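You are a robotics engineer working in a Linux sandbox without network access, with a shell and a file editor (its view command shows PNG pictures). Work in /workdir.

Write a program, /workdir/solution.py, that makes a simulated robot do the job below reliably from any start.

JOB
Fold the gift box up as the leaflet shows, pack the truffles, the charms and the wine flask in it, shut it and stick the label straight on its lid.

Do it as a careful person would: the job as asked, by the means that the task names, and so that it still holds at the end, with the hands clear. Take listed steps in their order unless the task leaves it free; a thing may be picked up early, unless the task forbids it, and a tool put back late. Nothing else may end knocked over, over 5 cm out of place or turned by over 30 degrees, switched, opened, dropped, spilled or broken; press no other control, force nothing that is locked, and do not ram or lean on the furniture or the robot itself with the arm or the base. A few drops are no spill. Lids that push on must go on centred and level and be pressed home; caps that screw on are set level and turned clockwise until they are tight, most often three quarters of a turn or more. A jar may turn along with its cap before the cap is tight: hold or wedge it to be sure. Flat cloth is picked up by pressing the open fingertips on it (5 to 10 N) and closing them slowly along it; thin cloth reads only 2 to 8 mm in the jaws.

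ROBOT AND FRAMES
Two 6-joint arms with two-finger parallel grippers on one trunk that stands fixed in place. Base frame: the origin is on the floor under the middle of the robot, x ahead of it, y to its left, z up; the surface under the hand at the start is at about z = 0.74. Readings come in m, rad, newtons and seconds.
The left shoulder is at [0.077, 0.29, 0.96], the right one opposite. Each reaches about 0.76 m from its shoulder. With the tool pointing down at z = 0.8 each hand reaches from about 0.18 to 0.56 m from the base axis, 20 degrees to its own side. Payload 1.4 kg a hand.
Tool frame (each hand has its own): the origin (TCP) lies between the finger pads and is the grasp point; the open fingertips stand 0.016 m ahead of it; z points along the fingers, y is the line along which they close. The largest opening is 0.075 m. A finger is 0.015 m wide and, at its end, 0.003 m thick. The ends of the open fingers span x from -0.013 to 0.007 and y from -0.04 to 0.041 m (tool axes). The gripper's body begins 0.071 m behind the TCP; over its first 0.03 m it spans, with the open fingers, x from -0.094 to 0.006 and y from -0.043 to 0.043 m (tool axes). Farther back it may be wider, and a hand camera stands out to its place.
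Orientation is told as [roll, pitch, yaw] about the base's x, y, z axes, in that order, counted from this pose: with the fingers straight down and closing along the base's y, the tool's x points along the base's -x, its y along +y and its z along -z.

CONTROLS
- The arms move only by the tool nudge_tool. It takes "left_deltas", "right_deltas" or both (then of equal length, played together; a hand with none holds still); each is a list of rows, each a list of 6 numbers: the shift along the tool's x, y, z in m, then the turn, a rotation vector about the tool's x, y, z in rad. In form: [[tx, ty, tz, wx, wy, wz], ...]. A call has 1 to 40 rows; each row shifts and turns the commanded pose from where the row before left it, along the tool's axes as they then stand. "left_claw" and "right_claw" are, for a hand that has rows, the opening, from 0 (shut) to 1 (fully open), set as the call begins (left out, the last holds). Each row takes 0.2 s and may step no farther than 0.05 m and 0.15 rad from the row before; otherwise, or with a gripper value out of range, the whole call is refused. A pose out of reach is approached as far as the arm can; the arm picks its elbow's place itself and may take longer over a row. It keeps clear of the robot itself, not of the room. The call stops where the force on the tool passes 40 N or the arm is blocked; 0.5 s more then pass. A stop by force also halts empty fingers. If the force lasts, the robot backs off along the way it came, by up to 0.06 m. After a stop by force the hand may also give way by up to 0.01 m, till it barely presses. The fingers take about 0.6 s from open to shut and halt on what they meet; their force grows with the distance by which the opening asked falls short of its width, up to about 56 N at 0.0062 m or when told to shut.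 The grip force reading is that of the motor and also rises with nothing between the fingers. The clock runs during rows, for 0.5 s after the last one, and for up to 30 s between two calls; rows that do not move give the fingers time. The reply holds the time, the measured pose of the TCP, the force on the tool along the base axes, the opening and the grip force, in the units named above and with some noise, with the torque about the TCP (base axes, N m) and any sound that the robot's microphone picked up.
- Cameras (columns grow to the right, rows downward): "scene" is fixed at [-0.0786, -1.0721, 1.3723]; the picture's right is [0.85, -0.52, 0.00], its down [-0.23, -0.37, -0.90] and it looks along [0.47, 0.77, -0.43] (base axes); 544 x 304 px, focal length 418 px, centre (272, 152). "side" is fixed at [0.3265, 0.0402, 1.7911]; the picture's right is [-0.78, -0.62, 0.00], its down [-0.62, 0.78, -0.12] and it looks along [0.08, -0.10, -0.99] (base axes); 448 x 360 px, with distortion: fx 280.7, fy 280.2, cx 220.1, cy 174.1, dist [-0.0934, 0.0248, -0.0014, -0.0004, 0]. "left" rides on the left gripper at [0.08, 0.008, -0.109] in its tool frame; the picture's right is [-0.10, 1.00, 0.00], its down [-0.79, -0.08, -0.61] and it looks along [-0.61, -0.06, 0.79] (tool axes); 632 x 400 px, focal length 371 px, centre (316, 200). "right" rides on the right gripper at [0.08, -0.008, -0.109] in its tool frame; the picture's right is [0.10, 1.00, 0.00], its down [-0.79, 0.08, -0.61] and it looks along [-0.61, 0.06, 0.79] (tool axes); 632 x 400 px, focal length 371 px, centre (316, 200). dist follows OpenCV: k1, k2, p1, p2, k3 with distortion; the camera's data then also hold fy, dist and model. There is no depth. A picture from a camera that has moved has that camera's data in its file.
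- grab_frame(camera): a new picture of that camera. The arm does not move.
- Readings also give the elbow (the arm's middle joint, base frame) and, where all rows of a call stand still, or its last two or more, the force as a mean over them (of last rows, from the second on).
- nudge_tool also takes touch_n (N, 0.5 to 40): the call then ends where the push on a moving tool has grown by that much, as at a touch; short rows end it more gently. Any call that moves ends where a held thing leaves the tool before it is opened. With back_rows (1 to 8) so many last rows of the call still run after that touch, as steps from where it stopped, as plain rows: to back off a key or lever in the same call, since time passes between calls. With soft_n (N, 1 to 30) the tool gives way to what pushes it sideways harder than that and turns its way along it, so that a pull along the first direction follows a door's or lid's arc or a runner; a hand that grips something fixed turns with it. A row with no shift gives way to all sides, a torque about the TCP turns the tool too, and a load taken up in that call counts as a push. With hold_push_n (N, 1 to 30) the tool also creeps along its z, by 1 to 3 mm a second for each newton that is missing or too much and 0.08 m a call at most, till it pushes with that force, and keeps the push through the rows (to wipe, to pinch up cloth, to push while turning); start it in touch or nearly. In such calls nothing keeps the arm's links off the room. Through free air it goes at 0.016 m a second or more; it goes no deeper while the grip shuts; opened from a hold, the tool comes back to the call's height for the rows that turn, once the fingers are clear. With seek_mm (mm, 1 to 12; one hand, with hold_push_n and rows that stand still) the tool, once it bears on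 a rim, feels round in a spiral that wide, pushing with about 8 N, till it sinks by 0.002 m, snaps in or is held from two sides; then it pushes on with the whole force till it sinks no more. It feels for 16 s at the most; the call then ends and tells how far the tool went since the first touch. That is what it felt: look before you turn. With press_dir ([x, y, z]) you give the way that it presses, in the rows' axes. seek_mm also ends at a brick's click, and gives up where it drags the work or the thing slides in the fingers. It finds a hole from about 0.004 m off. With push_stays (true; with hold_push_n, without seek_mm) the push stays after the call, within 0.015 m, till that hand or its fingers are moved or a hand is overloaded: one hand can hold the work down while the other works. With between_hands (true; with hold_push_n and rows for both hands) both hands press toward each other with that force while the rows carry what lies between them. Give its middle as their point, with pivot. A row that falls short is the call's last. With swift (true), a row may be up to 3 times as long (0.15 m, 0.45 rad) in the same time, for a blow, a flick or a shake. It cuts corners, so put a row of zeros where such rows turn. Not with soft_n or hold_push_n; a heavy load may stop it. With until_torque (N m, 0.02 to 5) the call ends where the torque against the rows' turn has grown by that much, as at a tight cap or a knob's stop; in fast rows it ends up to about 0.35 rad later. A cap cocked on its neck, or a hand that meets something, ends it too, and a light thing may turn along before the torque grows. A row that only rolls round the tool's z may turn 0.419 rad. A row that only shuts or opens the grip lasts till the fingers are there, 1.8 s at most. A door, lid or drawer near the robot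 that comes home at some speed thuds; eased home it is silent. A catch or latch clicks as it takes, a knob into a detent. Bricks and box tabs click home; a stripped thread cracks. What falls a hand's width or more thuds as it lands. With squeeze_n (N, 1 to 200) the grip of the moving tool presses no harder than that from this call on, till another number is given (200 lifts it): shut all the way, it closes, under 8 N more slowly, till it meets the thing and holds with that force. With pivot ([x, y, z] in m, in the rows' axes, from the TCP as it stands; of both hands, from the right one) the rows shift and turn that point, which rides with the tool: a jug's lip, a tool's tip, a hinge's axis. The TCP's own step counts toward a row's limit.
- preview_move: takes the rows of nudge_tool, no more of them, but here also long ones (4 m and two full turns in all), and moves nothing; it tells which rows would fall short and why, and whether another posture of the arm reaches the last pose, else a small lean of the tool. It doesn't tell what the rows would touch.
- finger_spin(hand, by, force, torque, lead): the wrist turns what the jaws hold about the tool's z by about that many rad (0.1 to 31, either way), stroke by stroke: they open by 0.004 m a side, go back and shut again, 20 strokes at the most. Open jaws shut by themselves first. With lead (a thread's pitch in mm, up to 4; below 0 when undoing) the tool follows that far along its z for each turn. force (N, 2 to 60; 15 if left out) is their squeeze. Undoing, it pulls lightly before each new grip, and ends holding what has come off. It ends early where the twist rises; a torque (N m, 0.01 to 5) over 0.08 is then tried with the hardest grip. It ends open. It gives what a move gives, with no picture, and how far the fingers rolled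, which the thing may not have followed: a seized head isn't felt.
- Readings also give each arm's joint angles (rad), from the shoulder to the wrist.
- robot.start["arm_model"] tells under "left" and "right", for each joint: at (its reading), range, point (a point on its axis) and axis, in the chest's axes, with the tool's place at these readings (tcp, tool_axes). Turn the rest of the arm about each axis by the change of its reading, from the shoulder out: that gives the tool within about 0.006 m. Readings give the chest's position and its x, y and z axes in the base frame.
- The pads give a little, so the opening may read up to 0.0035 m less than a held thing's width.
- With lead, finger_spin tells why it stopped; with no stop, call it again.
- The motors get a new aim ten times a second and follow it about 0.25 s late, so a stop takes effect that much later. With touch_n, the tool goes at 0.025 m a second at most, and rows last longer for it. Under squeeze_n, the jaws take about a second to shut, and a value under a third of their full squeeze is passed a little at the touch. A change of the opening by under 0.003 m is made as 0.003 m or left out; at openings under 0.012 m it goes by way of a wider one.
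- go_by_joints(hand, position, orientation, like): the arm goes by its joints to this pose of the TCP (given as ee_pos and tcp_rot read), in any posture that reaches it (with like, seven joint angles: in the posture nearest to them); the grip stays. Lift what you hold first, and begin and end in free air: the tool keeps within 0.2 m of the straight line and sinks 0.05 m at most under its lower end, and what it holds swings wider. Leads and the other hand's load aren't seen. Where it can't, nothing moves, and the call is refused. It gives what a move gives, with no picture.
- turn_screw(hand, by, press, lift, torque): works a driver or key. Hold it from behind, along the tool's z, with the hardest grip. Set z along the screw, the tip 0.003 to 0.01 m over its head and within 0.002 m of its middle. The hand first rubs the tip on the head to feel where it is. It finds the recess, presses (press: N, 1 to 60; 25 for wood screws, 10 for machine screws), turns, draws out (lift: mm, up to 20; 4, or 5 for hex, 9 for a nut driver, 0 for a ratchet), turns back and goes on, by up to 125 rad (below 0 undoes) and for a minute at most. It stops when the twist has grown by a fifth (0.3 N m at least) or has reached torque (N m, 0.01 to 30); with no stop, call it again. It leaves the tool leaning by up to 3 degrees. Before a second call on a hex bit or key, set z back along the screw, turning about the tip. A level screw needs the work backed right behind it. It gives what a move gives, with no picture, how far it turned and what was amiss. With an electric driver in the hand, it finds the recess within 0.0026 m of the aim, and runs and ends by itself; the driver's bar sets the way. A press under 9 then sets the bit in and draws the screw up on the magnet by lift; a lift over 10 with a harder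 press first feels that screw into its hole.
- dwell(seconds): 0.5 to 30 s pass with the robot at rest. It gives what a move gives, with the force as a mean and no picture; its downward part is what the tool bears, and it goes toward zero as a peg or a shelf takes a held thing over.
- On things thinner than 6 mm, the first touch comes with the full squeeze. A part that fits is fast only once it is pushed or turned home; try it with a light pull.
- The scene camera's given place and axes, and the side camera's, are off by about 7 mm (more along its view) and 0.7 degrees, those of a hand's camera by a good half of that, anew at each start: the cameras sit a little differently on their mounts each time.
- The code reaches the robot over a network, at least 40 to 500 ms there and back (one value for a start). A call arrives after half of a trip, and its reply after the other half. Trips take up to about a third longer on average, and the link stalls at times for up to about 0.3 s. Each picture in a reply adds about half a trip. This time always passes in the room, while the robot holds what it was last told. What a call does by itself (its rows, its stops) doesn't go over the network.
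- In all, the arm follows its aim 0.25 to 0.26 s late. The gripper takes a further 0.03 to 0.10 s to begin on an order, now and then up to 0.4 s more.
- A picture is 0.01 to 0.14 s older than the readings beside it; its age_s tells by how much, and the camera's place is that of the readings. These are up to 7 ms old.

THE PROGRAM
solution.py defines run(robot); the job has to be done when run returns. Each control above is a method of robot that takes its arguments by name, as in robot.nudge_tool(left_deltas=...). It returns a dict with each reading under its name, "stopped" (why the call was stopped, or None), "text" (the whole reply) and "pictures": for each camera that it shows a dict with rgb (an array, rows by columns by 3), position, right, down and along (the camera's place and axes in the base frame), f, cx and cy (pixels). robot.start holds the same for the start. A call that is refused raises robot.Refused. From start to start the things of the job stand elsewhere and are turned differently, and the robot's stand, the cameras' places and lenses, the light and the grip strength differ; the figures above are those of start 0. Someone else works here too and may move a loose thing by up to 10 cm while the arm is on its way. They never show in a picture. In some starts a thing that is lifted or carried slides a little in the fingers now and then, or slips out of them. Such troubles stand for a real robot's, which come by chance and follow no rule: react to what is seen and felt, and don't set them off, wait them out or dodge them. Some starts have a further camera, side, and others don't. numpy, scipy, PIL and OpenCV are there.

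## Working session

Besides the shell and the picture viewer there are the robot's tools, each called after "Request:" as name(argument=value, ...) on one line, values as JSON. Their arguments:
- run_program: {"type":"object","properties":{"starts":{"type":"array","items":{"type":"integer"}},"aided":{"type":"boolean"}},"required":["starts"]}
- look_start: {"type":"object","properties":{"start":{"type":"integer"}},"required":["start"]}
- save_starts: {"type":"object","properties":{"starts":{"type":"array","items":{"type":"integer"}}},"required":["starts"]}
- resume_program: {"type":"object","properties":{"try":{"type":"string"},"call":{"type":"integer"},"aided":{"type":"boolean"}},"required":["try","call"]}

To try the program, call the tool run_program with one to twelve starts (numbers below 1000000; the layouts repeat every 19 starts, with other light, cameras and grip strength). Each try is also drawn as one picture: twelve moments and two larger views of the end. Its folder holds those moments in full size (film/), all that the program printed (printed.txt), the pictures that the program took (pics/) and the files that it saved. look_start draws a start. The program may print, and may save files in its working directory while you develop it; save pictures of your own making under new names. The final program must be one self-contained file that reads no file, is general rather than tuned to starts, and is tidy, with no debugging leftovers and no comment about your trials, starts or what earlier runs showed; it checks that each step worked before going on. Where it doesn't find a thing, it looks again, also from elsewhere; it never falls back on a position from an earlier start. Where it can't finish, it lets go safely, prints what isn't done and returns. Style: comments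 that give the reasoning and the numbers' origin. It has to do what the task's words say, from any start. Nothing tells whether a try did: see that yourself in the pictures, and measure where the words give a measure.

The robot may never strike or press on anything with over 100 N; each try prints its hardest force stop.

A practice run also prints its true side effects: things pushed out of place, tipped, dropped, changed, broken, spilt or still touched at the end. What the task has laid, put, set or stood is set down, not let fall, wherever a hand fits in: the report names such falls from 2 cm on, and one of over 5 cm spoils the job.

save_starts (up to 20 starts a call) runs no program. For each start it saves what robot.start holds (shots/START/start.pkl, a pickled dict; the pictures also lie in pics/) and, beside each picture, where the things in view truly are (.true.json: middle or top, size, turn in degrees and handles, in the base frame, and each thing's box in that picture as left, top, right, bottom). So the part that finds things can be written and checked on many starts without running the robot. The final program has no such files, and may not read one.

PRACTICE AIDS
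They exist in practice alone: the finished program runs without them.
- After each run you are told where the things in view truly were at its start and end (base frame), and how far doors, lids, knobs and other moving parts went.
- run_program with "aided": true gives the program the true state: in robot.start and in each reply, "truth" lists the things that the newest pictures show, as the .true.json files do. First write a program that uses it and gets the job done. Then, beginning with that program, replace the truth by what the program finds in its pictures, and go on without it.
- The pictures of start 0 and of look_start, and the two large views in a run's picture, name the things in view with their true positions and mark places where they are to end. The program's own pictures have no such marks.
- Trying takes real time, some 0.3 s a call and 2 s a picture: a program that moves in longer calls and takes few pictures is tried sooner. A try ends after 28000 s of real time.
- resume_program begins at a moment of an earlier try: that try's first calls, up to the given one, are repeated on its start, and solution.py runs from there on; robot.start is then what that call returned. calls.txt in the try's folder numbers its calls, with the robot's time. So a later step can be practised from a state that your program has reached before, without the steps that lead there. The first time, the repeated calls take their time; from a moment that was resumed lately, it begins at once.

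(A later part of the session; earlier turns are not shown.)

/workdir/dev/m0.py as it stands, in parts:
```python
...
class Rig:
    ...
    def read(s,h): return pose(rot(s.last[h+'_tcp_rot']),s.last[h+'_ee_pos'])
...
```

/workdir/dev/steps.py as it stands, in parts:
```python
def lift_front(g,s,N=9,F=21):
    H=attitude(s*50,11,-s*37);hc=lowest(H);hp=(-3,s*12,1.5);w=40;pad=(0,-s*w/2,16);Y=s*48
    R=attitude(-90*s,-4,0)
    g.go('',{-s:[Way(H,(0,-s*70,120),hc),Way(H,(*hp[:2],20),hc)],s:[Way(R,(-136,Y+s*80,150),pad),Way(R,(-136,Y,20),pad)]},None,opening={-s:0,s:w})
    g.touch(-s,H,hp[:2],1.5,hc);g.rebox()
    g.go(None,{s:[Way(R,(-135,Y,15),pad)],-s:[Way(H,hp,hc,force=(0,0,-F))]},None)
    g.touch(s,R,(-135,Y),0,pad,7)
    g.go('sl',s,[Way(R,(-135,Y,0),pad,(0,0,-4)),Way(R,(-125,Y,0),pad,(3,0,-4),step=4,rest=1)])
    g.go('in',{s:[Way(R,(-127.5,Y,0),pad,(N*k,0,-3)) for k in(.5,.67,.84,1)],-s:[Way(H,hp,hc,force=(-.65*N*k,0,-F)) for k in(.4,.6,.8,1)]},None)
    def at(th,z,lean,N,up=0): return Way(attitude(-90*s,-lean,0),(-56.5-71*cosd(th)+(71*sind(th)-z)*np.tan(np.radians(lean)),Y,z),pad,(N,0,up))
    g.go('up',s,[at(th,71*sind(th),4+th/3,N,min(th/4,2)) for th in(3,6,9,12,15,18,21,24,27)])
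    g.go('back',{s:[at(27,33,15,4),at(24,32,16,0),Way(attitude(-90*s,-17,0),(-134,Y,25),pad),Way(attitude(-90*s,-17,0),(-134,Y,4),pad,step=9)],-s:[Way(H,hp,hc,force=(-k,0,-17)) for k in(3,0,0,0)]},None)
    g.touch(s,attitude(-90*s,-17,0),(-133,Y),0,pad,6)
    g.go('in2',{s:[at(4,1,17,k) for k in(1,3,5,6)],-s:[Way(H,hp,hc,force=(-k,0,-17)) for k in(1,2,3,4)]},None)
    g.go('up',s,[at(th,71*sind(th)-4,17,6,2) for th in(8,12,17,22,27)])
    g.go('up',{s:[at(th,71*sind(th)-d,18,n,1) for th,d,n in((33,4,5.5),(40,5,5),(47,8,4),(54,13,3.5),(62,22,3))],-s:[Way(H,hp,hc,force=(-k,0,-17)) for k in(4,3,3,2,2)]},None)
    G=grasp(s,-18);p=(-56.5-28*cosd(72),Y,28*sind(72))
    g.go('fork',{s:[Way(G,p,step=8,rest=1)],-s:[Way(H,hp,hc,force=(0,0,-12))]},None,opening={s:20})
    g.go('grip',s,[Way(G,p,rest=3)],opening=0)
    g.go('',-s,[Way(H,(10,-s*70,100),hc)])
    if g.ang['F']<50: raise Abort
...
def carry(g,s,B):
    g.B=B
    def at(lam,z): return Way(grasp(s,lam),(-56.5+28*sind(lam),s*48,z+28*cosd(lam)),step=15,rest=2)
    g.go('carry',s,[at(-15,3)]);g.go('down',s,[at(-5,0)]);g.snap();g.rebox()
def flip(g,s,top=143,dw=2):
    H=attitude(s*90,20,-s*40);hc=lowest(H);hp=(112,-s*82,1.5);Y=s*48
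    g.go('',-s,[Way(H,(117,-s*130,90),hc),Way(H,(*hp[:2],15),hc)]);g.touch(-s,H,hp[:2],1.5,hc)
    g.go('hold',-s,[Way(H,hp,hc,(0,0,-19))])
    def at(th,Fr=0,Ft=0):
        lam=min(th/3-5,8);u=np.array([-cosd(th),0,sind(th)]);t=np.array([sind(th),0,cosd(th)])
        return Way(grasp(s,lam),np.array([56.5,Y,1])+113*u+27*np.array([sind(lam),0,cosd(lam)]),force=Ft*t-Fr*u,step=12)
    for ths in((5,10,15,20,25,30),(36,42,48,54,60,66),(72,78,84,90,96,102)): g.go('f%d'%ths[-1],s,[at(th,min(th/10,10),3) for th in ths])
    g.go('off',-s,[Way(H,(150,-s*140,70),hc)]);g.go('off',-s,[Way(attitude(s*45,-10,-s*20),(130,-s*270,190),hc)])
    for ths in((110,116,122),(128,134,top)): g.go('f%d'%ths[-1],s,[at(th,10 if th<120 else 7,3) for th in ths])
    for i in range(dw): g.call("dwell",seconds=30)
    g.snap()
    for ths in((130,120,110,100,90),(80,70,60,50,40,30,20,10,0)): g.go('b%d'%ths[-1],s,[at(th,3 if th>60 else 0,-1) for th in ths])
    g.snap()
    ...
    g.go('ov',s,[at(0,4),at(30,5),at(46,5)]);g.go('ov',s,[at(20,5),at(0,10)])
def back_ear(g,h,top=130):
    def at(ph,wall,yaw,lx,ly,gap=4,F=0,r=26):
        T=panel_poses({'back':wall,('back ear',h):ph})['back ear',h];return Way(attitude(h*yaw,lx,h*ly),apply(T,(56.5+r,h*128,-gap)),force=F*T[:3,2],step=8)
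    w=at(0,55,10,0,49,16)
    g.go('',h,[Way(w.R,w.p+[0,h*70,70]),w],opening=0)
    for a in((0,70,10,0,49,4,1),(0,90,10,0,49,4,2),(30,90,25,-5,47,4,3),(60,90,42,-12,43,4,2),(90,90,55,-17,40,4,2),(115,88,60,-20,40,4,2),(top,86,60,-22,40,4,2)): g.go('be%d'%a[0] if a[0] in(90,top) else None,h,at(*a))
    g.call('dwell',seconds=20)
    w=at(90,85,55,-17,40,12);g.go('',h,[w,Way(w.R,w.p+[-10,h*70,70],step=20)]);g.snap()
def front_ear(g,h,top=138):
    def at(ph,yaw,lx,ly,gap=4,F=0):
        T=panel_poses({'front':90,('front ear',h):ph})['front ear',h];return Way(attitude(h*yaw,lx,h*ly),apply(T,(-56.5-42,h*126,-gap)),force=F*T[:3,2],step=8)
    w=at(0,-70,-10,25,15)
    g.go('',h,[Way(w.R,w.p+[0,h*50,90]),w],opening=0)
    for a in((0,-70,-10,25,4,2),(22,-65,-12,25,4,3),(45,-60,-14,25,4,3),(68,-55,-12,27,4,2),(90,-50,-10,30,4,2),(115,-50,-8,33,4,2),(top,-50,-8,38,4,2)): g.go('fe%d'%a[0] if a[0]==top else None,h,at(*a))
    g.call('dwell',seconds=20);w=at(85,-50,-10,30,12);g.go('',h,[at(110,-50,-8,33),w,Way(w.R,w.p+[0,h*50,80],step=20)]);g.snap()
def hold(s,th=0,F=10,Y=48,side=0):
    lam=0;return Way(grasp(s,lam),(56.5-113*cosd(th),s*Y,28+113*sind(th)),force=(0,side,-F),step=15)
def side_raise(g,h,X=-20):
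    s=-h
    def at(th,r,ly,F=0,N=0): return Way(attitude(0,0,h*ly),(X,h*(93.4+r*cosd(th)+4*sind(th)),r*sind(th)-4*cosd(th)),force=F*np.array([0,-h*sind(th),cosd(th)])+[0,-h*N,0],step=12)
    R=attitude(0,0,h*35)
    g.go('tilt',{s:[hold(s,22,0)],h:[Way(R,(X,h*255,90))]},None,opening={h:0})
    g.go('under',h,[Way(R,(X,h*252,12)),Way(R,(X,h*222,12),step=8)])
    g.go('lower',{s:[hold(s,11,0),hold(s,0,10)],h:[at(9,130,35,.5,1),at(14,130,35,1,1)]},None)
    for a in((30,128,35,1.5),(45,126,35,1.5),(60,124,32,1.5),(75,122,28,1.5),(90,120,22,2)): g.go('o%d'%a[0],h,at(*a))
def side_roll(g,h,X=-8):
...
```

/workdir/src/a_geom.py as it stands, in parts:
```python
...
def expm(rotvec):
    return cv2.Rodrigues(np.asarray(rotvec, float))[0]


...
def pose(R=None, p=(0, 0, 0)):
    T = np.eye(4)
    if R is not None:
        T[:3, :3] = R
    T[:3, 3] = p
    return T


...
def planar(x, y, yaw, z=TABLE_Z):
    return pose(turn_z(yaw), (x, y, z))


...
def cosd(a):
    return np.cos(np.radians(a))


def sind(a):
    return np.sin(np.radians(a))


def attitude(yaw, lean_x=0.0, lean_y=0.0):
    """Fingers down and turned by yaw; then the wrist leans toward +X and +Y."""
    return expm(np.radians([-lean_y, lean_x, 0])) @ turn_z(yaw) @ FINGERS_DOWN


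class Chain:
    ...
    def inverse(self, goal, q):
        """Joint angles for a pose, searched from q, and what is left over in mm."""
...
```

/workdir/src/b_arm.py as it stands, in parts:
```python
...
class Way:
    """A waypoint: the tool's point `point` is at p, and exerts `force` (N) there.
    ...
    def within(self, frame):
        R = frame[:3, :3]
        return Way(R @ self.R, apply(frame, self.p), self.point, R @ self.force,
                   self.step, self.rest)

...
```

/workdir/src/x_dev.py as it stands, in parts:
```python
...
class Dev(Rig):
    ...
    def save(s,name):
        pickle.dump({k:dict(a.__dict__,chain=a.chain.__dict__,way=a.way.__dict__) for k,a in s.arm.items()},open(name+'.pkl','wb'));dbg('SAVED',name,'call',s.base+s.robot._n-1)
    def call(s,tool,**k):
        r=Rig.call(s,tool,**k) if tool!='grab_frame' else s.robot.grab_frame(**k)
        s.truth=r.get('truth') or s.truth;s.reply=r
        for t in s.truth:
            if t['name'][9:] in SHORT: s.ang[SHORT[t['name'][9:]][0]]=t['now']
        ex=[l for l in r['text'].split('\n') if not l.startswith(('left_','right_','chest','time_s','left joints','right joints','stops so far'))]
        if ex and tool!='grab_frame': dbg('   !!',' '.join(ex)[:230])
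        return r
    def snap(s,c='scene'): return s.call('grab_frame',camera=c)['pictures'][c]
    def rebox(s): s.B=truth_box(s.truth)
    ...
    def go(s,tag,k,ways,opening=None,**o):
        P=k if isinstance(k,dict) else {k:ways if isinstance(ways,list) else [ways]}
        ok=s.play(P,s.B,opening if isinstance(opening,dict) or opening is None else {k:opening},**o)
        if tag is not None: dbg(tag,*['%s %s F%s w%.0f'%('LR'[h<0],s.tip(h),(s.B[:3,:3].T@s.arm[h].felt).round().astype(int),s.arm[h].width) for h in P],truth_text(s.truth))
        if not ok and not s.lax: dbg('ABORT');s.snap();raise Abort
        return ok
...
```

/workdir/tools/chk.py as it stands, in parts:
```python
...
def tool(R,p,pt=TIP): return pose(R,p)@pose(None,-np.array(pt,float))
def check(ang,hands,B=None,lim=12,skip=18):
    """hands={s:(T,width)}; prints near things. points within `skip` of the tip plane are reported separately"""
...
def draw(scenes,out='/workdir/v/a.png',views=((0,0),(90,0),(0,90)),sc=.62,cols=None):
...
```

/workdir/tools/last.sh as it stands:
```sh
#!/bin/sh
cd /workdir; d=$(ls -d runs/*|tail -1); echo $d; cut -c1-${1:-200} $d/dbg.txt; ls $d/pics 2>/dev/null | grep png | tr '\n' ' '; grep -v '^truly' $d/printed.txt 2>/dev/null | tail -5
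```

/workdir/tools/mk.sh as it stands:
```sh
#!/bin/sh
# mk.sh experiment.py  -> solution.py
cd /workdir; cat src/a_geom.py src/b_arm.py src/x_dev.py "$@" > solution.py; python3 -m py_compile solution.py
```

```bash
cd /workdir
cat > /tmp/t.py <<'E'
import sys;sys.path.insert(0,'/workdir/tools')
from chk import *
print(np.degrees(CH[-1].range).T)
ang={'front':90,'back':91,('back ear',-1):78,('back ear',1):88,('front ear',1):88,('outer',1):90,('top',1):70,('inner',1):70}
B=planar(320,0,0);sc=[]
for name,R,pt in(('rail',attitude(-90,0,-50),(-19,39,0)),('rail-10',attitude(-100,0,-50),(-19,39,0)),('up',attitude(90,0,0),(0,-39,16)),('up2',attitude(-90,0,0),(0,39,16))):
    T=tool(R,(18,-98,62),pt)
    for lx in(0,-15):
        L=tool(attitude(0,lx,0),(-15,78,30))
        print(name,lx,check(ang,{-1:(T,75),1:(L,45)},B))
    sc.append((ang,{-1:(T,75),1:(L,45)}))
draw(sc[::2])
E
python3 /tmp/t.py
```

```text
[[-148.0  -88.0    2.0  -88.0    2.0 -118.0]
 [ 173.0  118.0  175.0   88.0  178.0  118.0]]
rail 0 R front:4@-5,-37,-3 frontER:2@-28,-37,-10 backER:2@-16,44,-2 | L lid:0@-69,-39,-49 lid:arm4 tuck:0@-67,-17,-194 tuck:arm-14 frontEL:9@-8,22,-7 backEL:9@-19,22,-3 wingL:0@-69,39,-49 wingL:arm10 outerL:7@-28,22,-10 topL:7@-25,22,-26 innerL:7@-20,-22,-2 | hands:103 ctl:147
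rail -15 R front:4@-5,-37,-3 frontER:2@-28,-37,-10 backER:2@-16,44,-2 | L shelf:9 lid:0@-92,-30,-59 frontEL:9@-13,22,-2 backEL:10@-22,22,-3 wingL:0@-90,32,-53 outerL:7@-28,22,-10 topL:7@-12,22,-24 innerL:7@5,-22,-3 | hands:103 ctl:122
rail-10 0 R REACH e25 j6:0 front:2@-18,-37,-2 frontER:3@-20,-37,-2 backER:2@-13,44,-2 wingR:9@5,62,-54 | L lid:0@-69,-39,-49 lid:arm4 tuck:0@-67,-17,-194 tuck:arm-14 frontEL:9@-8,22,-7 backEL:9@-19,22,-3 wingL:0@-69,39,-49 wingL:arm10 outerL:7@-28,22,-10 topL:7@-25,22,-26 innerL:7@-20,-22,-2 | hands:97 ctl:135
rail-10 -15 R REACH e25 j6:0 front:2@-18,-37,-2 frontER:3@-20,-37,-2 backER:2@-13,44,-2 wingR:9@5,62,-54 | L shelf:9 lid:0@-92,-30,-59 frontEL:9@-13,22,-2 backEL:10@-22,22,-3 wingL:0@-90,32,-53 outerL:7@-28,22,-10 topL:7@-12,22,-24 innerL:7@5,-22,-3 | hands:92 ctl:114
up 0 R front:8@-20,37,-2 frontER:12@-12,37,-2 (backER:1) | L lid:0@-69,-39,-49 lid:arm4 tuck:0@-67,-17,-194 tuck:arm-14 frontEL:9@-8,22,-7 backEL:9@-19,22,-3 wingL:0@-69,39,-49 wingL:arm10 outerL:7@-28,22,-10 topL:7@-25,22,-26 innerL:7@-20,-22,-2 | hands:35 ctl:3
up -15 R front:8@-20,37,-2 frontER:12@-12,37,-2 (backER:1) | L shelf:9 lid:0@-92,-30,-59 frontEL:9@-13,22,-2 backEL:10@-22,22,-3 wingL:0@-90,32,-53 outerL:7@-28,22,-10 topL:7@-12,22,-24 innerL:7@5,-22,-3 | hands:34 ctl:-23
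up2 0 R REACH e29 j6:0 front:10@5,-37,-3 frontER:12@-13,-37,-2 (backER:0) | L lid:0@-69,-39,-49 lid:arm4 tuck:0@-67,-17,-194 tuck:arm-14 frontEL:9@-8,22,-7 backEL:9@-19,22,-3 wingL:0@-69,39,-49 wingL:arm10 outerL:7@-28,22,-10 topL:7@-25,22,-26 innerL:7@-20,-22,-2 | hands:44 ctl:55
up2 -15 R REACH e29 j6:0 front:10@5,-37,-3 frontER:12@-13,-37,-2 (backER:0) | L shelf:9 lid:0@-92,-30,-59 frontEL:9@-13,22,-2 backEL:10@-22,22,-3 wingL:0@-90,32,-53 outerL:7@-28,22,-10 topL:7@-12,22,-24 innerL:7@5,-22,-3 | hands:40 ctl:25
```

View /workdir/v/a.png

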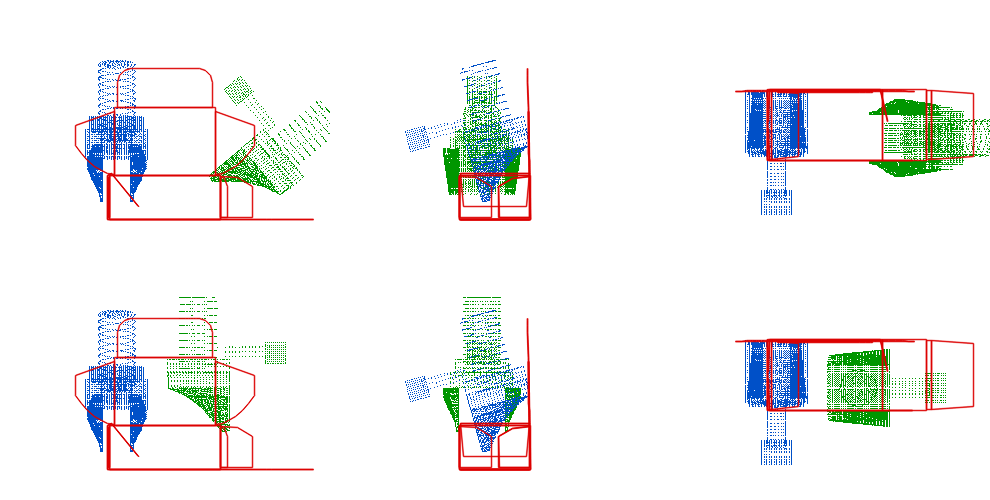

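```bash
cd /workdir; cat > /tmp/t.py <<'E'
import sys;sys.path.insert(0,'/workdir/tools')
from chk import *
def grasp(s,lam): return expm([0,np.radians(lam),0])@attitude(-90*s,0,s*25)
ang={'front':90,'back':68,('back ear',1):76,('front ear',1):80,('outer',1):25,('top',1):5,('inner',1):3}
for bx in(320,350):
  B=planar(bx,0,0);print(bx)
  L=tool(grasp(1,0),(-56.5,48,28));Rr=tool(grasp(-1,0),(-56.5,-48,28))
  print('both',check(ang,{1:(L,20),-1:(Rr,3)},B,skip=30))
  a2={**ang,('front ear',-1):80,'back':91}
  for yaw,ly,t in((-90,50,12),(-85,50,12),(-90,55,12),(-90,45,10),(-90,0,0),(90,45,0),(90,35,0)):
    pt=(-6-t*.64,-39,16-t*.77) if yaw<0 else (5,39,16)
    T=tool(attitude(yaw,0,-ly),(-19,-97,62),pt);q=CH[-1].inverse(B@T,CH[-1].at)[0]
    print(yaw,ly,np.degrees(q[3:]),check(a2,{-1:(T,75),1:(L,3)},B).replace(' | L',' |L'))
  a3={**a2,('back ear',1):88,('front ear',1):88,('outer',1):90,('top',1):70,('inner',1):70}
  T=tool(attitude(-90,0,-50),(-19,-97,62),(-13.7,-39,6.8))
  for lx,X in((0,-42),(-5,-38),(-10,-34)): print(lx,check(a3,{1:(tool(attitude(0,lx,0),(X,78,20)),45)},B,skip=40))
draw([(a2,{-1:(T,75),1:(L,3)})],sc=.75)
E
python3 /tmp/t.py
```

```text
320
both L front:10@-3,10,-15 | R front:1@-32,1,-15 | hands:1 ctl:17
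-90 50 [  1.2  41.1 105.8] R back:10@-1,37,-3 lid:11@5,37,-3 frontER:8@-10,-44,-2 backER:2@-28,37,-10 wingR:1@6,33,-71 |L front:1@-28,-1,-10 | hands:94 ctl:134
-85 50 [  1.7  41.2 101.4] R back:9@-7,37,-3 lid:6@5,37,-3 frontER:8@-7,-44,-2 backER:2@-18,37,-2 wingR:0@2,36,-55 |L front:1@-28,-1,-10 | hands:94 ctl:130
-90 55 [ -2.6  36.0 105.3] R back:11@-1,37,-3 (lid:2) frontER:9@-10,-44,-2 backER:2@-37,37,-21 wingR:1@6,35,-57 |L front:1@-28,-1,-10 | hands:94 ctl:148
-90 45 [  5.3  46.2 106.1] R back:10@-1,37,-3 lid:11@5,37,-3 frontER:9@-7,-44,-2 backER:2@-20,37,-2 wingR:0@6,33,-74 |L front:1@-28,-1,-10 | hands:96 ctl:122
-90 0 [ 40.8  90.0 118.0] R REACH e13 j6:0 back:10@1,37,-3 lid:3@6,33,-74 tuck:8@6,33,-101 (frontER:0) backER:11@-13,37,-2 wingR:0@6,33,-74 |L front:1@-28,-1,-10 | hands:11 ctl:20
90 45 [ 11.6  48.8 -61.2] R (back:2) lid:1@-92,-32,-55 tuck:2@-92,-32,-55 (frontER:1) backER:7@5,-37,-3 wingR:0@-45,-33,-71 |L front:1@-28,-1,-10 | hands:84 ctl:80
90 35 [ 18.9  59.1 -58.9] R (back:2) lid:0@-75,-33,-71 tuck:0@-82,-33,-71 (frontER:1) backER:9@5,-37,-3 wingR:0@-56,-33,-71 |L front:1@-28,-1,-10 | hands:64 ctl:68
0 L front:9@5,-22,-35 lid:2@-94,-36,-101 frontEL:9@-28,22,-24 wingL:2@-94,14,-101 outerL:7@-55,22,-35 topL:7@-5,22,-35 (innerL:0)
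-5 L shelf:8 front:8@5,-24,-37 lid:6@-94,-43,-71 frontEL:9@-23,22,-24 wingL:6@-94,4,-71 outerL:7@-48,22,-31 topL:7@-26,22,-33 (innerL:0)
-10 L shelf:0 front:8@5,-24,-39 lid:10@-92,-22,-54 frontEL:9@-21,22,-24 wingL:10@-92,22,-54 outerL:7@-44,22,-28 topL:7@-28,22,-31 (innerL:0)
350
both L front:10@-3,10,-15 | R front:1@-32,1,-15 | hands:1 ctl:20
-90 50 [  6.6  40.9 104.4] R back:10@-1,37,-3 lid:11@5,37,-3 frontER:8@-10,-44,-2 backER:2@-28,37,-10 wingR:1@6,33,-71 |L front:1@-28,-1,-10 | hands:94 ctl:136
-85 50 [ 7.1 41.0 99.9] R back:9@-7,37,-3 lid:6@5,37,-3 frontER:8@-7,-44,-2 backER:2@-18,37,-2 wingR:0@2,36,-55 |L front:1@-28,-1,-10 | hands:94 ctl:133
-90 55 [  3.3  35.8 103.9] R back:11@-1,37,-3 (lid:2) frontER:9@-10,-44,-2 backER:2@-37,37,-21 wingR:1@6,35,-57 |L front:1@-28,-1,-10 | hands:94 ctl:150
-90 45 [ 10.3  45.9 104.6] R back:10@-1,37,-3 lid:11@5,37,-3 frontER:9@-7,-44,-2 backER:2@-20,37,-2 wingR:0@6,33,-74 |L front:1@-28,-1,-10 | hands:96 ctl:124
-90 0 [ 43.3  90.0 118.0] R REACH e0 j6:0 back:10@1,37,-3 lid:3@6,33,-74 tuck:8@6,33,-101 (frontER:0) backER:11@-13,37,-2 wingR:0@6,33,-74 |L front:1@-28,-1,-10 | hands:11 ctl:19
90 45 [ 15.8  48.1 -63.6] R (back:2) lid:1@-92,-32,-55 tuck:2@-92,-32,-55 (frontER:1) backER:7@5,-37,-3 wingR:0@-45,-33,-71 |L front:1@-28,-1,-10 | hands:84 ctl:81
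90 35 [ 22.7  58.4 -61.4] R (back:2) lid:0@-75,-33,-71 tuck:0@-82,-33,-71 (frontER:1) backER:9@5,-37,-3 wingR:0@-56,-33,-71 |L front:1@-28,-1,-10 | hands:64 ctl:69
0 L front:9@5,-22,-35 lid:2@-94,-36,-101 frontEL:9@-28,22,-24 wingL:2@-94,14,-101 outerL:7@-55,22,-35 topL:7@-5,22,-35 (innerL:0)
-5 L front:8@5,-24,-37 lid:6@-94,-43,-71 frontEL:9@-23,22,-24 wingL:6@-94,4,-71 outerL:7@-48,22,-31 topL:7@-26,22,-33 (innerL:0)
-10 L front:8@5,-24,-39 lid:10@-92,-22,-54 frontEL:9@-21,22,-24 wingL:10@-92,22,-54 outerL:7@-44,22,-28 topL:7@-28,22,-31 (innerL:0)
```

```bash
cd /workdir; cat > /tmp/t.py <<'E'
import sys;sys.path.insert(0,'/workdir/tools')
from chk import *
def grasp(s,lam,ly=25): return expm([0,np.radians(lam),0])@attitude(-90*s,0,s*ly)
ang={'front':90,'back':68,('back ear',1):76,('front ear',1):80,('outer',1):25,('top',1):5,('inner',1):3}
B=planar(340,0,0)
Rr=tool(grasp(-1,0),(-56.5,-48,28))
for Y,z,ly in((58,42,35),(62,48,35),(60,48,40),(66,50,30)):
  L=tool(grasp(1,0,ly),(-56.5,Y,z));print('both',check(ang,{1:(L,24),-1:(Rr,3)},B,skip=30))
a2={**ang,('front ear',-1):80,'back':91}
for ly,t in((58,12),(62,12),(66,12),(62,8)):
    pt=(-6-t*.64,-39,16-t*.77)
    for X,z,b in((-19,62,91),(45,70,68)):
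      T=tool(attitude(-90,0,-ly),(X,-97,z),pt);q=CH[-1].inverse(B@T,CH[-1].at)[0]
      print(ly,t,np.degrees(q[3:]),check({**a2,'back':b},{-1:(T,75)},B,lim=16))
E
python3 /tmp/t.py
```

```text
both L frontEL:7@5,12,-25 | R front:1@-32,1,-15 | hands:23 ctl:37
both L frontEL:7@5,12,-18 | R front:1@-32,1,-15 | hands:29 ctl:39
both L frontEL:5@5,12,-21 innerL:8@96,8,-93 | R front:1@-32,1,-15 | hands:37 ctl:44
both L frontEL:8@5,12,-15 | R front:1@-32,1,-15 | hands:23 ctl:36
58 12 [ -0.9  32.8 104.2] R back:11@-1,37,-3 lid:14@5,37,-3 frontER:9@-10,-44,-2 backER:2@-42,37,-25 wingR:2@6,36,-55
58 12 [ 13.0  32.6 101.8] R wingR:0@6,21,-60
62 12 [ -4.1  28.8 104.4] R back:12@-1,37,-3 lid:15@5,37,-3 frontER:9@-10,-44,-2 backER:2@-42,37,-25 wingR:2@-1,37,-5
62 12 [ 10.4  28.5 101.9] R wingR:0@6,18,-55
66 12 [ -7.7  24.7 105.0] R back:13@-1,37,-3 (lid:2) frontER:9@-13,-44,-2 backER:2@-42,37,-25 wingR:2@1,37,-3 innerR:14@-92,-37,-54
66 12 [  7.5  24.5 102.4] R wingR:2@6,18,-55
62 8 [ -2.6  28.6 102.8] R back:15@1,37,-3 (lid:3) frontER:12@-7,-44,-2 backER:2@-40,37,-23 wingR:2@3,37,-3
62 8 [ 11.6  28.4 100.6] R wingR:2@6,18,-55
```

```bash
cd /workdir; python3 - <<'E'
s=open('dev/steps.py').read()
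s=s.replace("g.call('dwell',seconds=20)","g.call('dwell',seconds=4)")
s=s.replace("def side_raise(g,h,X=-20):","def side_raise(g,h,X=-20,last=5):").replace("(90,120,22,2)): g.go","(90,120,22,2))[:last]: g.go")
s+='''
def hold2(h,F=8,dz=0): return Way(attitude(-90*h,0,h*33),(-56.5,h*60,45+dz),force=(0,0,-F),step=15)
def handover(g,h):
    s=-h;w=hold2(h,0);up=-w.R[:,2]
    g.go('',h,[Way(w.R,w.p+[0,h*40,110]),Way(w.R,w.p+up*50),w],opening=26)
    g.go('grip',h,[Way(w.R,w.p,rest=3)],opening=0)
    a=hold(s,0,0);g.go('rel',s,[Way(a.R,a.p,rest=2)],opening=24);g.go('',s,[Way(a.R,a.p+[0,s*15,60]),Way(a.R,a.p+[0,s*100,90])])
def double(g,s,F=16):
    R=attitude(90*s,0,s*63);pt=(-13.7,s*39,6.8)
    def at(X,z,Y=97,f=(0,0,0),step=15,rest=0): return Way(R,(X,s*Y,z),pt,f,step,rest)
    g.go('',s,[at(40,110,190,step=40),at(40,72,170)],opening=75)
    g.go('in',s,[at(40,72)]);g.go('push',s,[at(0,72),at(-19,70,f=(-1.5,0,0),step=8)])
    g.go('land',s,[at(-19,62,f=(-2,0,-3),step=3),at(-19,62,f=(-4,0,-F),step=3,rest=2)])
def side_roll2(g,h,X=-36,lx=-7):
    def up(th,r,ly,F=0): return Way(attitude(0,lx,h*ly),(X,h*(93.4+r*cosd(th)+5*sind(th)),1.5+r*sind(th)-5*cosd(th)),force=F*np.array([0,-h*sind(th),cosd(th)]),step=12)
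    w=up(10,150,35);g.go('',h,[Way(w.R,w.p+[0,h*15,110]),Way(w.R,w.p+[0,h*15,0]),up(12,130,35)],opening=0)
    g.go('o',h,[up(*a) for a in((30,128,35,1),(45,126,35,1.5),(60,124,32,1.5),(75,122,28,1.5),(90,120,22,2))])
    w=75;tip=(0,-h*(w/2+1.5),16)
    def at(ps,r,ly,F=0,pt=tip):
        n=np.array([0,-h*sind(ps),cosd(ps)]);return Way(attitude(0,lx,h*ly),np.array([X,h*(90+r*cosd(ps)),72+r*sind(ps)])-3*n,pt,F*n,step=10)
    a=at(100,50,20,2);g.go('sh',h,[Way(a.R,a.p+[0,h*2,0],tip)]);g.go('open',h,[Way(a.R,a.p,tip,rest=2)],opening=w)
    for a in((110,45,20,3),(130,42,18,3),(150,42,15,3),(170,42,12,3),(190,48,8,3),(210,54,4,3)): g.go('i%d'%a[0],h,at(*a))
    R=attitude(0,lx,0)
    for wd,z in((55,30),(40,24),(25,22),(12,22),(0,22)): g.go('p%d'%wd,h,[Way(R,(X,h*(min(95-wd/2,90)),z),rest=2)],opening=wd)
    g.snap()
    for F in(10,20): g.go('F%d'%F,h,[Way(R,(X,h*90,20),force=(0,0,-F),rest=2)])
'''
open('dev/steps.py','w').write(s)
E
cat > dev/g6.py <<'E'
def main(robot):
    g=Dev(robot,'043_start7/s3',56);s=-1;h=1;g.snap();g.rebox()
    back_ear(g,1);g.rebox();front_ear(g,1)
    side_raise(g,h,last=3);w=g.arm[h].way;g.go('',h,[Way(attitude(0,0,35),(-20,245,60)),Way(attitude(0,0,35),(-20,245,150))])
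    g.B=planar(340,0,0);g.go('carry',s,[hold(s,1,0),hold(s,0,8)]);g.snap();g.rebox();g.save('s4')
    handover(g,h);g.go('',h,hold2(h));g.snap();g.rebox();g.save('s5')
    front_ear(g,s);g.rebox();g.save('s6');double(g,s);g.snap();g.save('s7')
    w=hold2(h,0);g.go('rel',h,[Way(w.R,w.p,rest=2)],opening=26);g.go('',h,[Way(w.R,w.p-60*w.R[:,2]),Way(w.R,w.p+[0,90,110])]);g.snap();g.rebox();g.save('s8')
    side_roll2(g,h)
E
tools/mk.sh dev/steps.py dev/g6.py
```

```text
(no output)
```

Request:
resume_program(try="043_start7", call=56, aided=true)

```text
start 7: the program ran to its end; ended at 281 s after 75 calls; force stops 0; side effects: gift box left front ear is still touched; gift box right dust is still touched; gift box right front ear is still touched; picture: runs/048_start7/film.png
truly, at the start (base frame, m): gift box middle [0.383, 0.024, 0.741], turned -70.0 degrees; truffles middle [0.388, 0.352, 0.753], turned 74.0 degrees; gift box inside top [0.387, 0.026, 0.743], turned -70.0 degrees; charms middle [0.47, 0.328, 0.753], turned 74.0 degrees; wine flask middle [0.307, 0.376, 0.755], turned 164.0 degrees; label middle [0.395, -0.358, 0.815], turned -105.0 degrees; gift box left inner wall middle [0.313, 0.218, 0.741], turned to 0.0 degrees (shut 90.0, open 0.0); gift box left wall top middle [0.326, 0.182, 0.741], turned to 0.0 degrees (shut 90.0, open 0.0); gift box left outer wall middle [0.339, 0.146, 0.741], turned to -0.0 degrees (shut 90.0, open 0.0); gift box front wall middle [0.297, -0.007, 0.741], turned to 0.0 degrees (shut 90.0, open 0.0); gift box right front ear middle [0.338, -0.115, 0.741], turned to -0.0 degrees (shut 90.0, open 0.0); gift box left back ear middle [0.429, 0.164, 0.741], turned to 0.0 degrees (shut 90.0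, open 0.0); gift box left front ear middle [0.259, 0.101, 0.741], turned to -0.0 degrees (shut 90.0, open 0.0); gift tray middle [0.388, 0.352, 0.746], turned 74.0 degrees; gift box right outer wall middle [0.428, -0.097, 0.741], turned to -0.0 degrees (shut 90.0, open 0.0); gift box left lid wing middle [0.517, 0.189, 0.741], turned to 0.0 degrees (shut 90.0, open 0.0)
truly, at the end (base frame, m): gift box middle [0.344, -0.003, 0.741], turned -91.0 degrees; truffles middle [0.388, 0.352, 0.753], turned 74.0 degrees; gift box inside top [0.348, -0.003, 0.743], turned -91.0 degrees; charms middle [0.47, 0.328, 0.753], turned 74.0 degrees; wine flask middle [0.307, 0.376, 0.755], turned 164.0 degrees; label middle [0.395, -0.358, 0.815], turned -105.0 degrees; gift box left front ear middle [0.316, 0.087, 0.774], turned to 89.5 degrees (shut 90.0, open 0.0); gift box right back ear middle [0.404, -0.119, 0.775], turned to -0.0 degrees (shut 90.0, open 0.0); gift box left outer wall middle [0.346, 0.126, 0.745], turned to 5.1 degrees (shut 90.0, open 0.0); gift box right lid wing middle [0.416, -0.113, 0.866], turned to 1.4 degrees (shut 90.0, open 0.0); gift box right front ear middle [0.313, -0.097, 0.775], turned to 81.5 degrees (shut 90.0, open 0.0); gift box left back ear middle [0.383, 0.094, 0.779], turned to 71.6 degrees (shut 90.0, open 0.0); gift box right outer wall middle [0.343, -0.132, 0.741], turned to 0.0 degrees (shut 90.0, open 0.0); gift box left wall top middle [0.346, 0.164, 0.75], turned to 24.4 degrees (shut 90.0, open 0.0); gift box front wall middle [0.289, -0.003, 0.777], turned to 92.4 degrees (shut 90.0, open 0.0); gift box right wall top middle [0.342, -0.171, 0.742], turned to 0.0 degrees (shut 90.0, open 0.0)
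truly, parts that move: gift box left inner wall turns from 90 (shut) to 0 (open) degrees: 0 at the start, 0 to 17.1 on the way, 7.8 at the end; gift box left wall top turns from 90 (shut) to 0 (open) degrees: 0 at the start, 0 to 40.2 on the way, 24.4 at the end; gift box left outer wall turns from 90 (shut) to 0 (open) degrees: -0 at the start, -0 to 28 on the way, 5.1 at the end; gift box front wall turns from 90 (shut) to 0 (open) degrees: 0 at the start, 0 to 92.4 on the way, 92.4 at the end; gift box right front ear turns from 90 (shut) to 0 (open) degrees: -0 at the start, -0 to 143.9 on the way, 81.5 at the end; gift box left back ear turns from 90 (shut) to 0 (open) degrees: 0 at the start, 0 to 125.3 on the way, 71.6 at the end; gift box left front ear turns from 90 (shut) to 0 (open) degrees: -0 at the start, -0 to 133.8 on the way, 89.5 at the end; gift box right outer wall turns from 90 (shut) to 0 (open) degrees: -0 at the start, -0 to 2.3 on the way, 0 at the end
```

```bash
cd /workdir; tools/last.sh
```

```text
runs/048_start7
 L [ 85.0 127.9  14.6] F[-1  1  1] w0 B=66 F=90 box(311 6 741 y1 t0)
be90 L [17.6 92.9 29.2] F[1 1 0] w0 B=80 F=90 box(311 6 741 y1 t0) lbe=91
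be130 L [28.2 67.9 32.9] F[0 2 2] w0 B=70 F=90 box(311 6 741 y1 t0) lbe=125
 L [ 10.5 172.8  99.9] F[ 1 -1 -2] w0 B=70 F=90 box(311 6 741 y1 t0) lbe=72
 L [-73.0 125.6  43.3] F[0 1 2] w0 B=70 F=90 box(311 6 741 y1 t0) lbe=72
fe138 L [-32.4  66.0  44.4] F[1 1 0] w0 B=70 F=90 box(313 5 741 y0 t0) lbe=72 lfe=134
 L [-21.0 156.8 122.7] F[ 0  0 -2] w0 B=70 F=90 box(313 5 741 y0 t0) lbe=72 lfe=77
tilt R [-47.1 -45.9  69.6] F[-1  0  0] w2 L [-20.1 256.1  90.4] F[0 1 1] w0 B=70 F=68 box(320 7 763 y1 t22) lfe=77
under L [-18.0 225.7  10.1] F[ 2  3 -2] w0 B=70 F=71 box(319 -3 763 y0 t19) lfe=77 lo=3
lower R [-58.6 -55.1  26.4] F[ 1 -1 20] w2 L [-21.3 219.3  29.1] F[ 3  3 -2] w0 B=70 F=90 box(316 -3 741 y0 t0) lfe=77 li=7 lo=11 lt=7
o30 L [-20.5 205.5  61.6] F[-1  1 -2] w0 B=70 F=90 box(316 -3 741 y0 t0) lfe=77 li=14 lo=16 lt=15
o45 L [-19.7 182.9  87.9] F[ 1  1 -2] w0 B=70 F=89 box(316 -2 742 y0 t0) lbe=72 lfe=78 li=17 lo=20 lt=30
o60 L [-18.7 157.1 106.6] F[-2  1 -2] w0 B=70 F=88 box(316 -2 742 y0 t0) lbe=72 lfe=80 li=17 lo=28 lt=40
 L [-19.9 246.4 149.8] F[ 0  0 -1] w0 B=70 F=89 box(316 -2 741 y0 t0) lbe=72 lfe=77 li=4
carry R [-60.0 -51.6  26.5] F[ 0  3 12] w2 B=70 F=90 box(341 -4 742 y-1 t0) lbe=72 lfe=77 li=4
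SAVED s4 call 88
 L [-57.5  59.6  46.7] F[-1  1  1] w26 B=70 F=90 box(341 -4 742 y-1 t0) lbe=72 lfe=77 lo=6 lt=16
grip L [-58.4  59.4  46.0] F[-2  1 -1] w2 B=70 F=90 box(343 -4 742 y-1 t0) lbe=72 lfe=71 lo=6 lt=16
rel R [-55.9 -47.9  27.4] F[ 1  2 -1] w24 B=70 F=90 box(343 -5 742 y-1 t0) lbe=72 lfe=71 lo=6 lt=16
 R [ -55.8 -148.4  118.6] F[2 2 0] w24 B=70 F=90 box(343 -5 742 y-1 t0) lbe=72 lfe=71 li=4 lo=6 lt=16
 L [-58.2  60.7  44.9] F[-1  1  9] w2 B=70 F=90 box(343 -5 741 y-1 t0) lbe=72 lfe=71 li=4 lo=6 lt=16
SAVED s5 call 94
 R [ -72.3 -125.0   44.1] F[ 0 -1  1] w0 F=90 box(343 -5 741 y-1 t0) lbe=72 lfe=71 lo=6 lt=16
fe138 R [-31.7 -65.6  43.0] F[ 1 -1  1] w0 B=71 F=89 box(348 -3 741 y1 t0) lbe=72 lfe=71 lo=6 lt=16 rfe=144
 R [ -21.1 -155.7  121.8] F[ 0  1 -2] w0 F=89 box(348 -3 741 y1 t0) lbe=72 lfe=71 li=4 lo=6 lt=16 rfe=83
SAVED s6 call 105
 R [  45.0 -171.1   91.7] F[-1 -9 29] w75 B=71 F=89 box(348 -3 741 y0 t0) lbe=72 lfe=71 li=4 lo=6 lt=16
in R [ 40.5 -96.6  73.0] F[ 1 -1 -1] w75 B=71 F=89 box(348 -3 741 y0 t0) lbe=72 lfe=71 lo=6 lt=16
push R [-20.9 -96.2  70.3] F[ 2 -1 -2] w75 B=86 F=89 box(348 -3 741 y0 t0) lbe=72 lfe=71 lo=6 rfe=83
land R [-21.6 -99.1  52.1] F[ 3  1 16] w74 B=86 F=90 box(348 -4 741 y0 t0) lbe=72 lfe=71 lo=6 rfe=82
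SAVED s7 call 110
rel L [-56.1  58.6  46.5] F[-2  1  0] w26 B=84 F=92 box(346 -4 742 y0 t0) lbe=72 lfe=70 rfe=82
 L [-56.8 151.0 155.4] F[ 0  0 -1] w26 B=84 F=92 box(346 -4 742 y0 t0) rfe=82
SAVED s8 call 113
 L [-35.6 225.6  22.2] F[2 3 0] w0 B=83 box(345 -4 741 y0 t0) li=8 lt=23 rfe=81
o L [-35.9  91.4 126.0] F[-2  1 -1] w0 B=83 box(345 -4 745 y0 t2) lbe=72 lfe=70 rfe=84 ro=2
sh L [-36.4  85.1 123.1] F[-2  1  0] w0 B=83 box(345 -4 745 y0 t2) lbe=72 lfe=70 rfe=84 ro=2
open L [-36.4  83.9 122.1] F[2 0 1] w75 B=83 box(345 -4 745 y0 t2) lbe=72 lfe=70 rfe=84 ro=2
i110 L [-34.7  71.2 120.0] F[1 0 1] w75 B=83 box(345 -4 745 y0 t2) lbe=72 lfe=70 rfe=84 ro=2
i130 L [-35.4  61.2 107.6] F[-2  2  0] w75 B=83 box(345 -4 745 y0 t2) lbe=72 lfe=70 rfe=84 ro=2
i150 L [-35.9  54.5  95.8] F[-2  0  0] w75 B=83 box(345 -4 744 y0 t2) lbe=72 lfe=70 rfe=84 ro=2
i170 L [-36.8  52.2  80.9] F[-3  3  0] w75 B=83 box(345 -4 744 y0 t2) lbe=72 lfe=70 lt=25 rfe=83
i190 L [-37.4  49.6  63.8] F[-1  2  0] w75 F=92 box(345 -4 744 y0 t2) lbe=72 lfe=70 lt=25 rfe=83
i210 L [-38.8  52.2  44.5] F[-2  2  1] w75 F=92 box(345 -4 744 y0 t2) lbe=72 lfe=70 lt=25 rfe=83
p55 L [-36.9  71.7  31.3] F[-1  2  0] w55 F=92 box(345 -4 744 y0 t1) lbe=72 lfe=74 lt=24 rfe=83
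p40 L [-36.4  75.1  25.4] F[0 1 0] w40 F=92 box(345 -4 743 y0 t1) lbe=72 lfe=82 lt=24 rfe=83
p25 L [-36.5  83.1  22.4] F[ 1 -2 -1] w25 F=92 box(344 -5 743 y0 t1) lbe=72 lfe=85 lo=3 lt=24 rfe=84
p12 L [-36.1  88.7  22.4] F[ 1 -2  0] w12 F=92 box(344 -5 743 y0 t1) lbe=72 lfe=85 lo=3 lt=24 rfe=84
p0 L [-35.4  88.9  22.3] F[ 1 -2  0] w2 F=92 box(344 -3 743 y-1 t1) lbe=72 lfe=90 lo=5 lt=24 rfe=82
F10 L [-36.2  89.2  19.0] F[ 3 -2  8] w2 F=92 box(344 -3 741 y-1 t0) lbe=72 lfe=90 lo=5 lt=24 rfe=82
F20 L [-36.2  90.3  17.9] F[ 1 -2 21] w2 F=92 box(344 -3 741 y-1 t0) lbe=72 lfe=90 lo=5 lt=24 rfe=82
078_scene.png 091_scene.png 104_scene.png 114_scene.png 120_scene.png 132_scene.png 137_scene.png 140_scene.png 157_scene.png 
```

```bash
cd /workdir; ls runs/048_start7/film; python3 - <<'E'
import cv2,numpy as np
ims=[cv2.imread(f'runs/048_start7/pics/{n}_scene.png') for n in('137','140')]
ims=[cv2.resize(i[50:250,130:430],None,fx=2.4,fy=2.4,interpolation=cv2.INTER_CUBIC) for i in ims]
cv2.imwrite('v/a.png',np.hstack(ims))
E
```

```text
00_151s.png
01_162s.png
02_171s.png
03_184s.png
04_194s.png
05_208s.png
06_210s.png
07_232s.png
08_240s.png
09_255s.png
10_268s.png
11_281s.png
```

View /workdir/v/a.png

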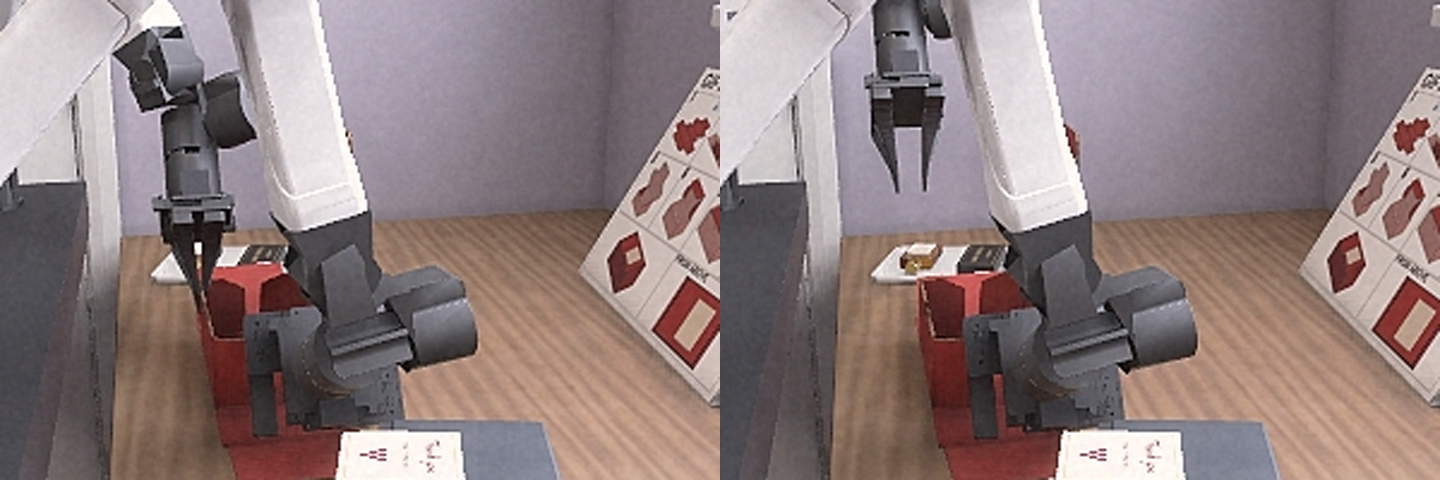

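```bash
cd /workdir
cat dev/g2.py dev/g3.py dev/g4.py | head -30
```

```text
def main(robot):
    g=Dev(robot,'cal7');s=-1;g.lax=True
    H=attitude(s*30,8,-s*25);hc=lowest(H);hp=(25,-s*10,1.5);w=40;pad=(0,-s*w/2,16);Y=s*55
    R=attitude(-90*s,-4,0)
    g.go('',{-s:[Way(H,(25,-s*70,120),hc),Way(H,(25,-s*10,20),hc)],s:[Way(R,(-136,Y+s*80,150),pad),Way(R,(-136,Y,20),pad)]},None,opening={-s:0,s:w})
    g.touch(-s,H,hp[:2],1.5,hc);g.rebox()
    def q(): a=g.arm[-s];dbg('    dq',np.degrees(a.chain.inverse(a.told,a.q)[0]-a.q),'F',a.felt,g.tip(-s))
    g.go('h',-s,[Way(H,hp,hc,force=(0,0,-22),rest=2)]);q()
    g.touch(s,R,(-135,Y),0,pad,7)
    g.go('sl',s,[Way(R,(-135,Y,0),pad,(0,0,-4)),Way(R,(-125,Y,0),pad,(3,0,-4),step=4,rest=1)])
    N=10
    g.go('in',{s:[Way(R,(-127.5,Y,0),pad,(n,0,-3)) for n in(5,7,8.5,10)],-s:[Way(H,hp,hc,force=(-n/3,0,-22)) for n in(3,6,8.5,10)]},None);q()
    def at(th,z,lean,N,up=0): return Way(attitude(-90*s,-lean,0),(-56.5-71*cosd(th)+(71*sind(th)-z)*np.tan(np.radians(lean)),Y,z),pad,(N,0,up))
    for th in(1,2,3,4.5,6,9,12,16,20,24,28):
        ok=g.go('up%d'%th,s,[at(th,71*sind(th),4+th/3,N,min(th/4,2)-3*max(0,1-th/3))]);q()
        if not ok: break
    g.snap()
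def main(robot):
    g=Dev(robot,'039_start7/s3',54);s=-1;g.rebox()
    over_front(g,s);g.snap();g.rebox()
    back_ear(g,1);g.rebox();front_ear(g,1);g.save('s4')
def main(robot):
    g=Dev(robot,'041_start7/s5',87);s=-1;h=1;g.rebox();g.go(None,h,[Way(attitude(0,0,6),(0,240,110))]);g.snap('left')
    side_lift(g,h);g.save('s5');side_raise(g,h);g.snap();g.save('s6');side_roll(g,h);g.save('s7')
```

```bash
cd /workdir; python3 - <<'E'
import re
s=open('dev/steps.py').read()
s=s.replace("G=grasp(s,-18);p=(-56.5-28*cosd(72),Y,28*sind(72))","G=grasp(s,-18);p=(-56.5-28*cosd(72),s*GY,28*sind(72))")
s=s.replace("attitude(-90*s,0,s*25)","attitude(-90*s,0,s*30)").replace("(-56.5+28*sind(lam),s*48,","(-56.5+28*sind(lam),s*GY,").replace("hp=(112,-s*82,1.5);Y=s*48","hp=(112,-s*82,1.5);Y=s*GY").replace("F=10,Y=48,side=0","F=10,Y=62,side=0")
s=s.replace('for i in range(dw): g.call("dwell",seconds=30)','g.call("dwell",seconds=dw)').replace("dw=2","dw=6")
s="GY=62\n"+s
s=s[:s.index("def side_raise")]+'''
def side_raise(g,h,X=-15,top=78):
    s=-h;w=65;pad=(0,h*w/2,16)
    def at(th,r,ly,F=0): return Way(attitude(0,0,h*ly),(X,h*(93.4+r*cosd(th)+1.5*sind(th)),1.5+r*sind(th)-1.5*cosd(th)),pad,F*np.array([0,-h*sind(th),cosd(th)]),step=12)
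    R=attitude(0,0,h*48);c=np.array([0,s*93,0]);Q=expm([np.radians(h*4.5),0,0]);up=hold(s,8,0).within(pose(Q,c-Q@c))
    g.go('tilt',{s:[up],h:[Way(R,(X,h*255,90),pad)]},None,opening={h:w})
    g.go('under',h,[Way(R,(X,h*253,10),pad),Way(R,(X,h*220,10),pad,step=8)])
    g.go('lower',{s:[hold(s,2,0),hold(s,0,12)],h:[at(7,125,48),at(12,122,48,.5)]},None)
    for a in((20,112,48,1),(30,102,48,2),(45,97,45,2),(60,95,38,2),(top,95,30,2)): g.go('o%d'%a[0],h,at(*a))
    g.call('dwell',seconds=3)
    g.go('out',h,[at(55,97,40),at(35,105,48),at(25,135,48),at(22,165,48),at(45,200,40)])
def hold2(h,F=8,dz=0): return Way(attitude(-90*h,0,h*28),(-56.5,h*56,45+dz),force=(0,0,-F),step=15)
'''+s[s.index("def handover"):s.index("def double")]+'''
def double(g,s,F=16):
    R=attitude(90*s,0,s*63);pt=(-13.7,s*39,6.8)
    def at(X,z,Y=97,f=(0,0,0),step=15,rest=0): return Way(R,(X,s*Y,z),pt,f,step,rest)
    g.go('',s,[at(20,190,150,step=40),at(58,190,112,step=40)],opening=75)
    g.go('in',s,[at(55,130,110),at(42,74,100)]);g.go('push',s,[at(0,72),at(-22,72,f=(-1.5,0,0),step=8)])
    g.go('land',s,[at(-22,62,f=(-2,0,-3),step=3),at(-22,62,f=(-4,0,-F),step=3,rest=2)])
'''+s[s.index("def side_roll2"):]
s=s.replace("""w=up(10,150,35);g.go('',h,[Way(w.R,w.p+[0,h*15,110]),Way(w.R,w.p+[0,h*15,0]),up(12,130,35)],opening=0)""","""g.go('',h,[up(45,200,40),up(20,170,40),up(22,128,40)],opening=0)""")
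s=s.replace("((30,128,35,1),(45,126,35,1.5),(60,124,32,1.5)","((45,126,40,1),(60,124,36,1.5)")
s=s.replace("(115,88,60,-20,40,4,2),(top,86,60,-22,40,4,2)","(115,88,60,-20,40,4,2),(top,84,60,-22,40,4,2)").replace("def back_ear(g,h,top=130)","def back_ear(g,h,top=138)").replace("def front_ear(g,h,top=138)","def front_ear(g,h,top=144)")
open('dev/steps.py','w').write(s)
E
cat > dev/g6.py <<'E'
def main(robot):
    g=Dev(robot,'cal7');s=-1;h=1
    lift_front(g,s);carry(g,s,planar(295,0,0));g.save('s2');flip(g,s);g.rebox();g.go('hold',s,hold(s));g.save('s3')
    back_ear(g,1);g.rebox();front_ear(g,1);g.rebox();g.save('s4')
    side_raise(g,h)
    g.B=planar(340,30,0);g.go('carry',s,[hold(s,1,0),hold(s,0,8)]);g.snap();g.rebox();g.save('s5')
    handover(g,h);g.go('',h,hold2(h));g.snap();g.rebox()
    front_ear(g,s);g.rebox();g.save('s6');double(g,s);g.snap();g.save('s7')
    w=hold2(h,0);g.go('rel',h,[Way(w.R,w.p,rest=2)],opening=26);g.go('',h,[Way(w.R,w.p-60*w.R[:,2]),Way(w.R,w.p+[0,90,130])]);g.snap();g.rebox();g.save('s8')
    side_roll2(g,h)
E
tools/mk.sh dev/steps.py dev/g6.py
```

```text
(no output)
```

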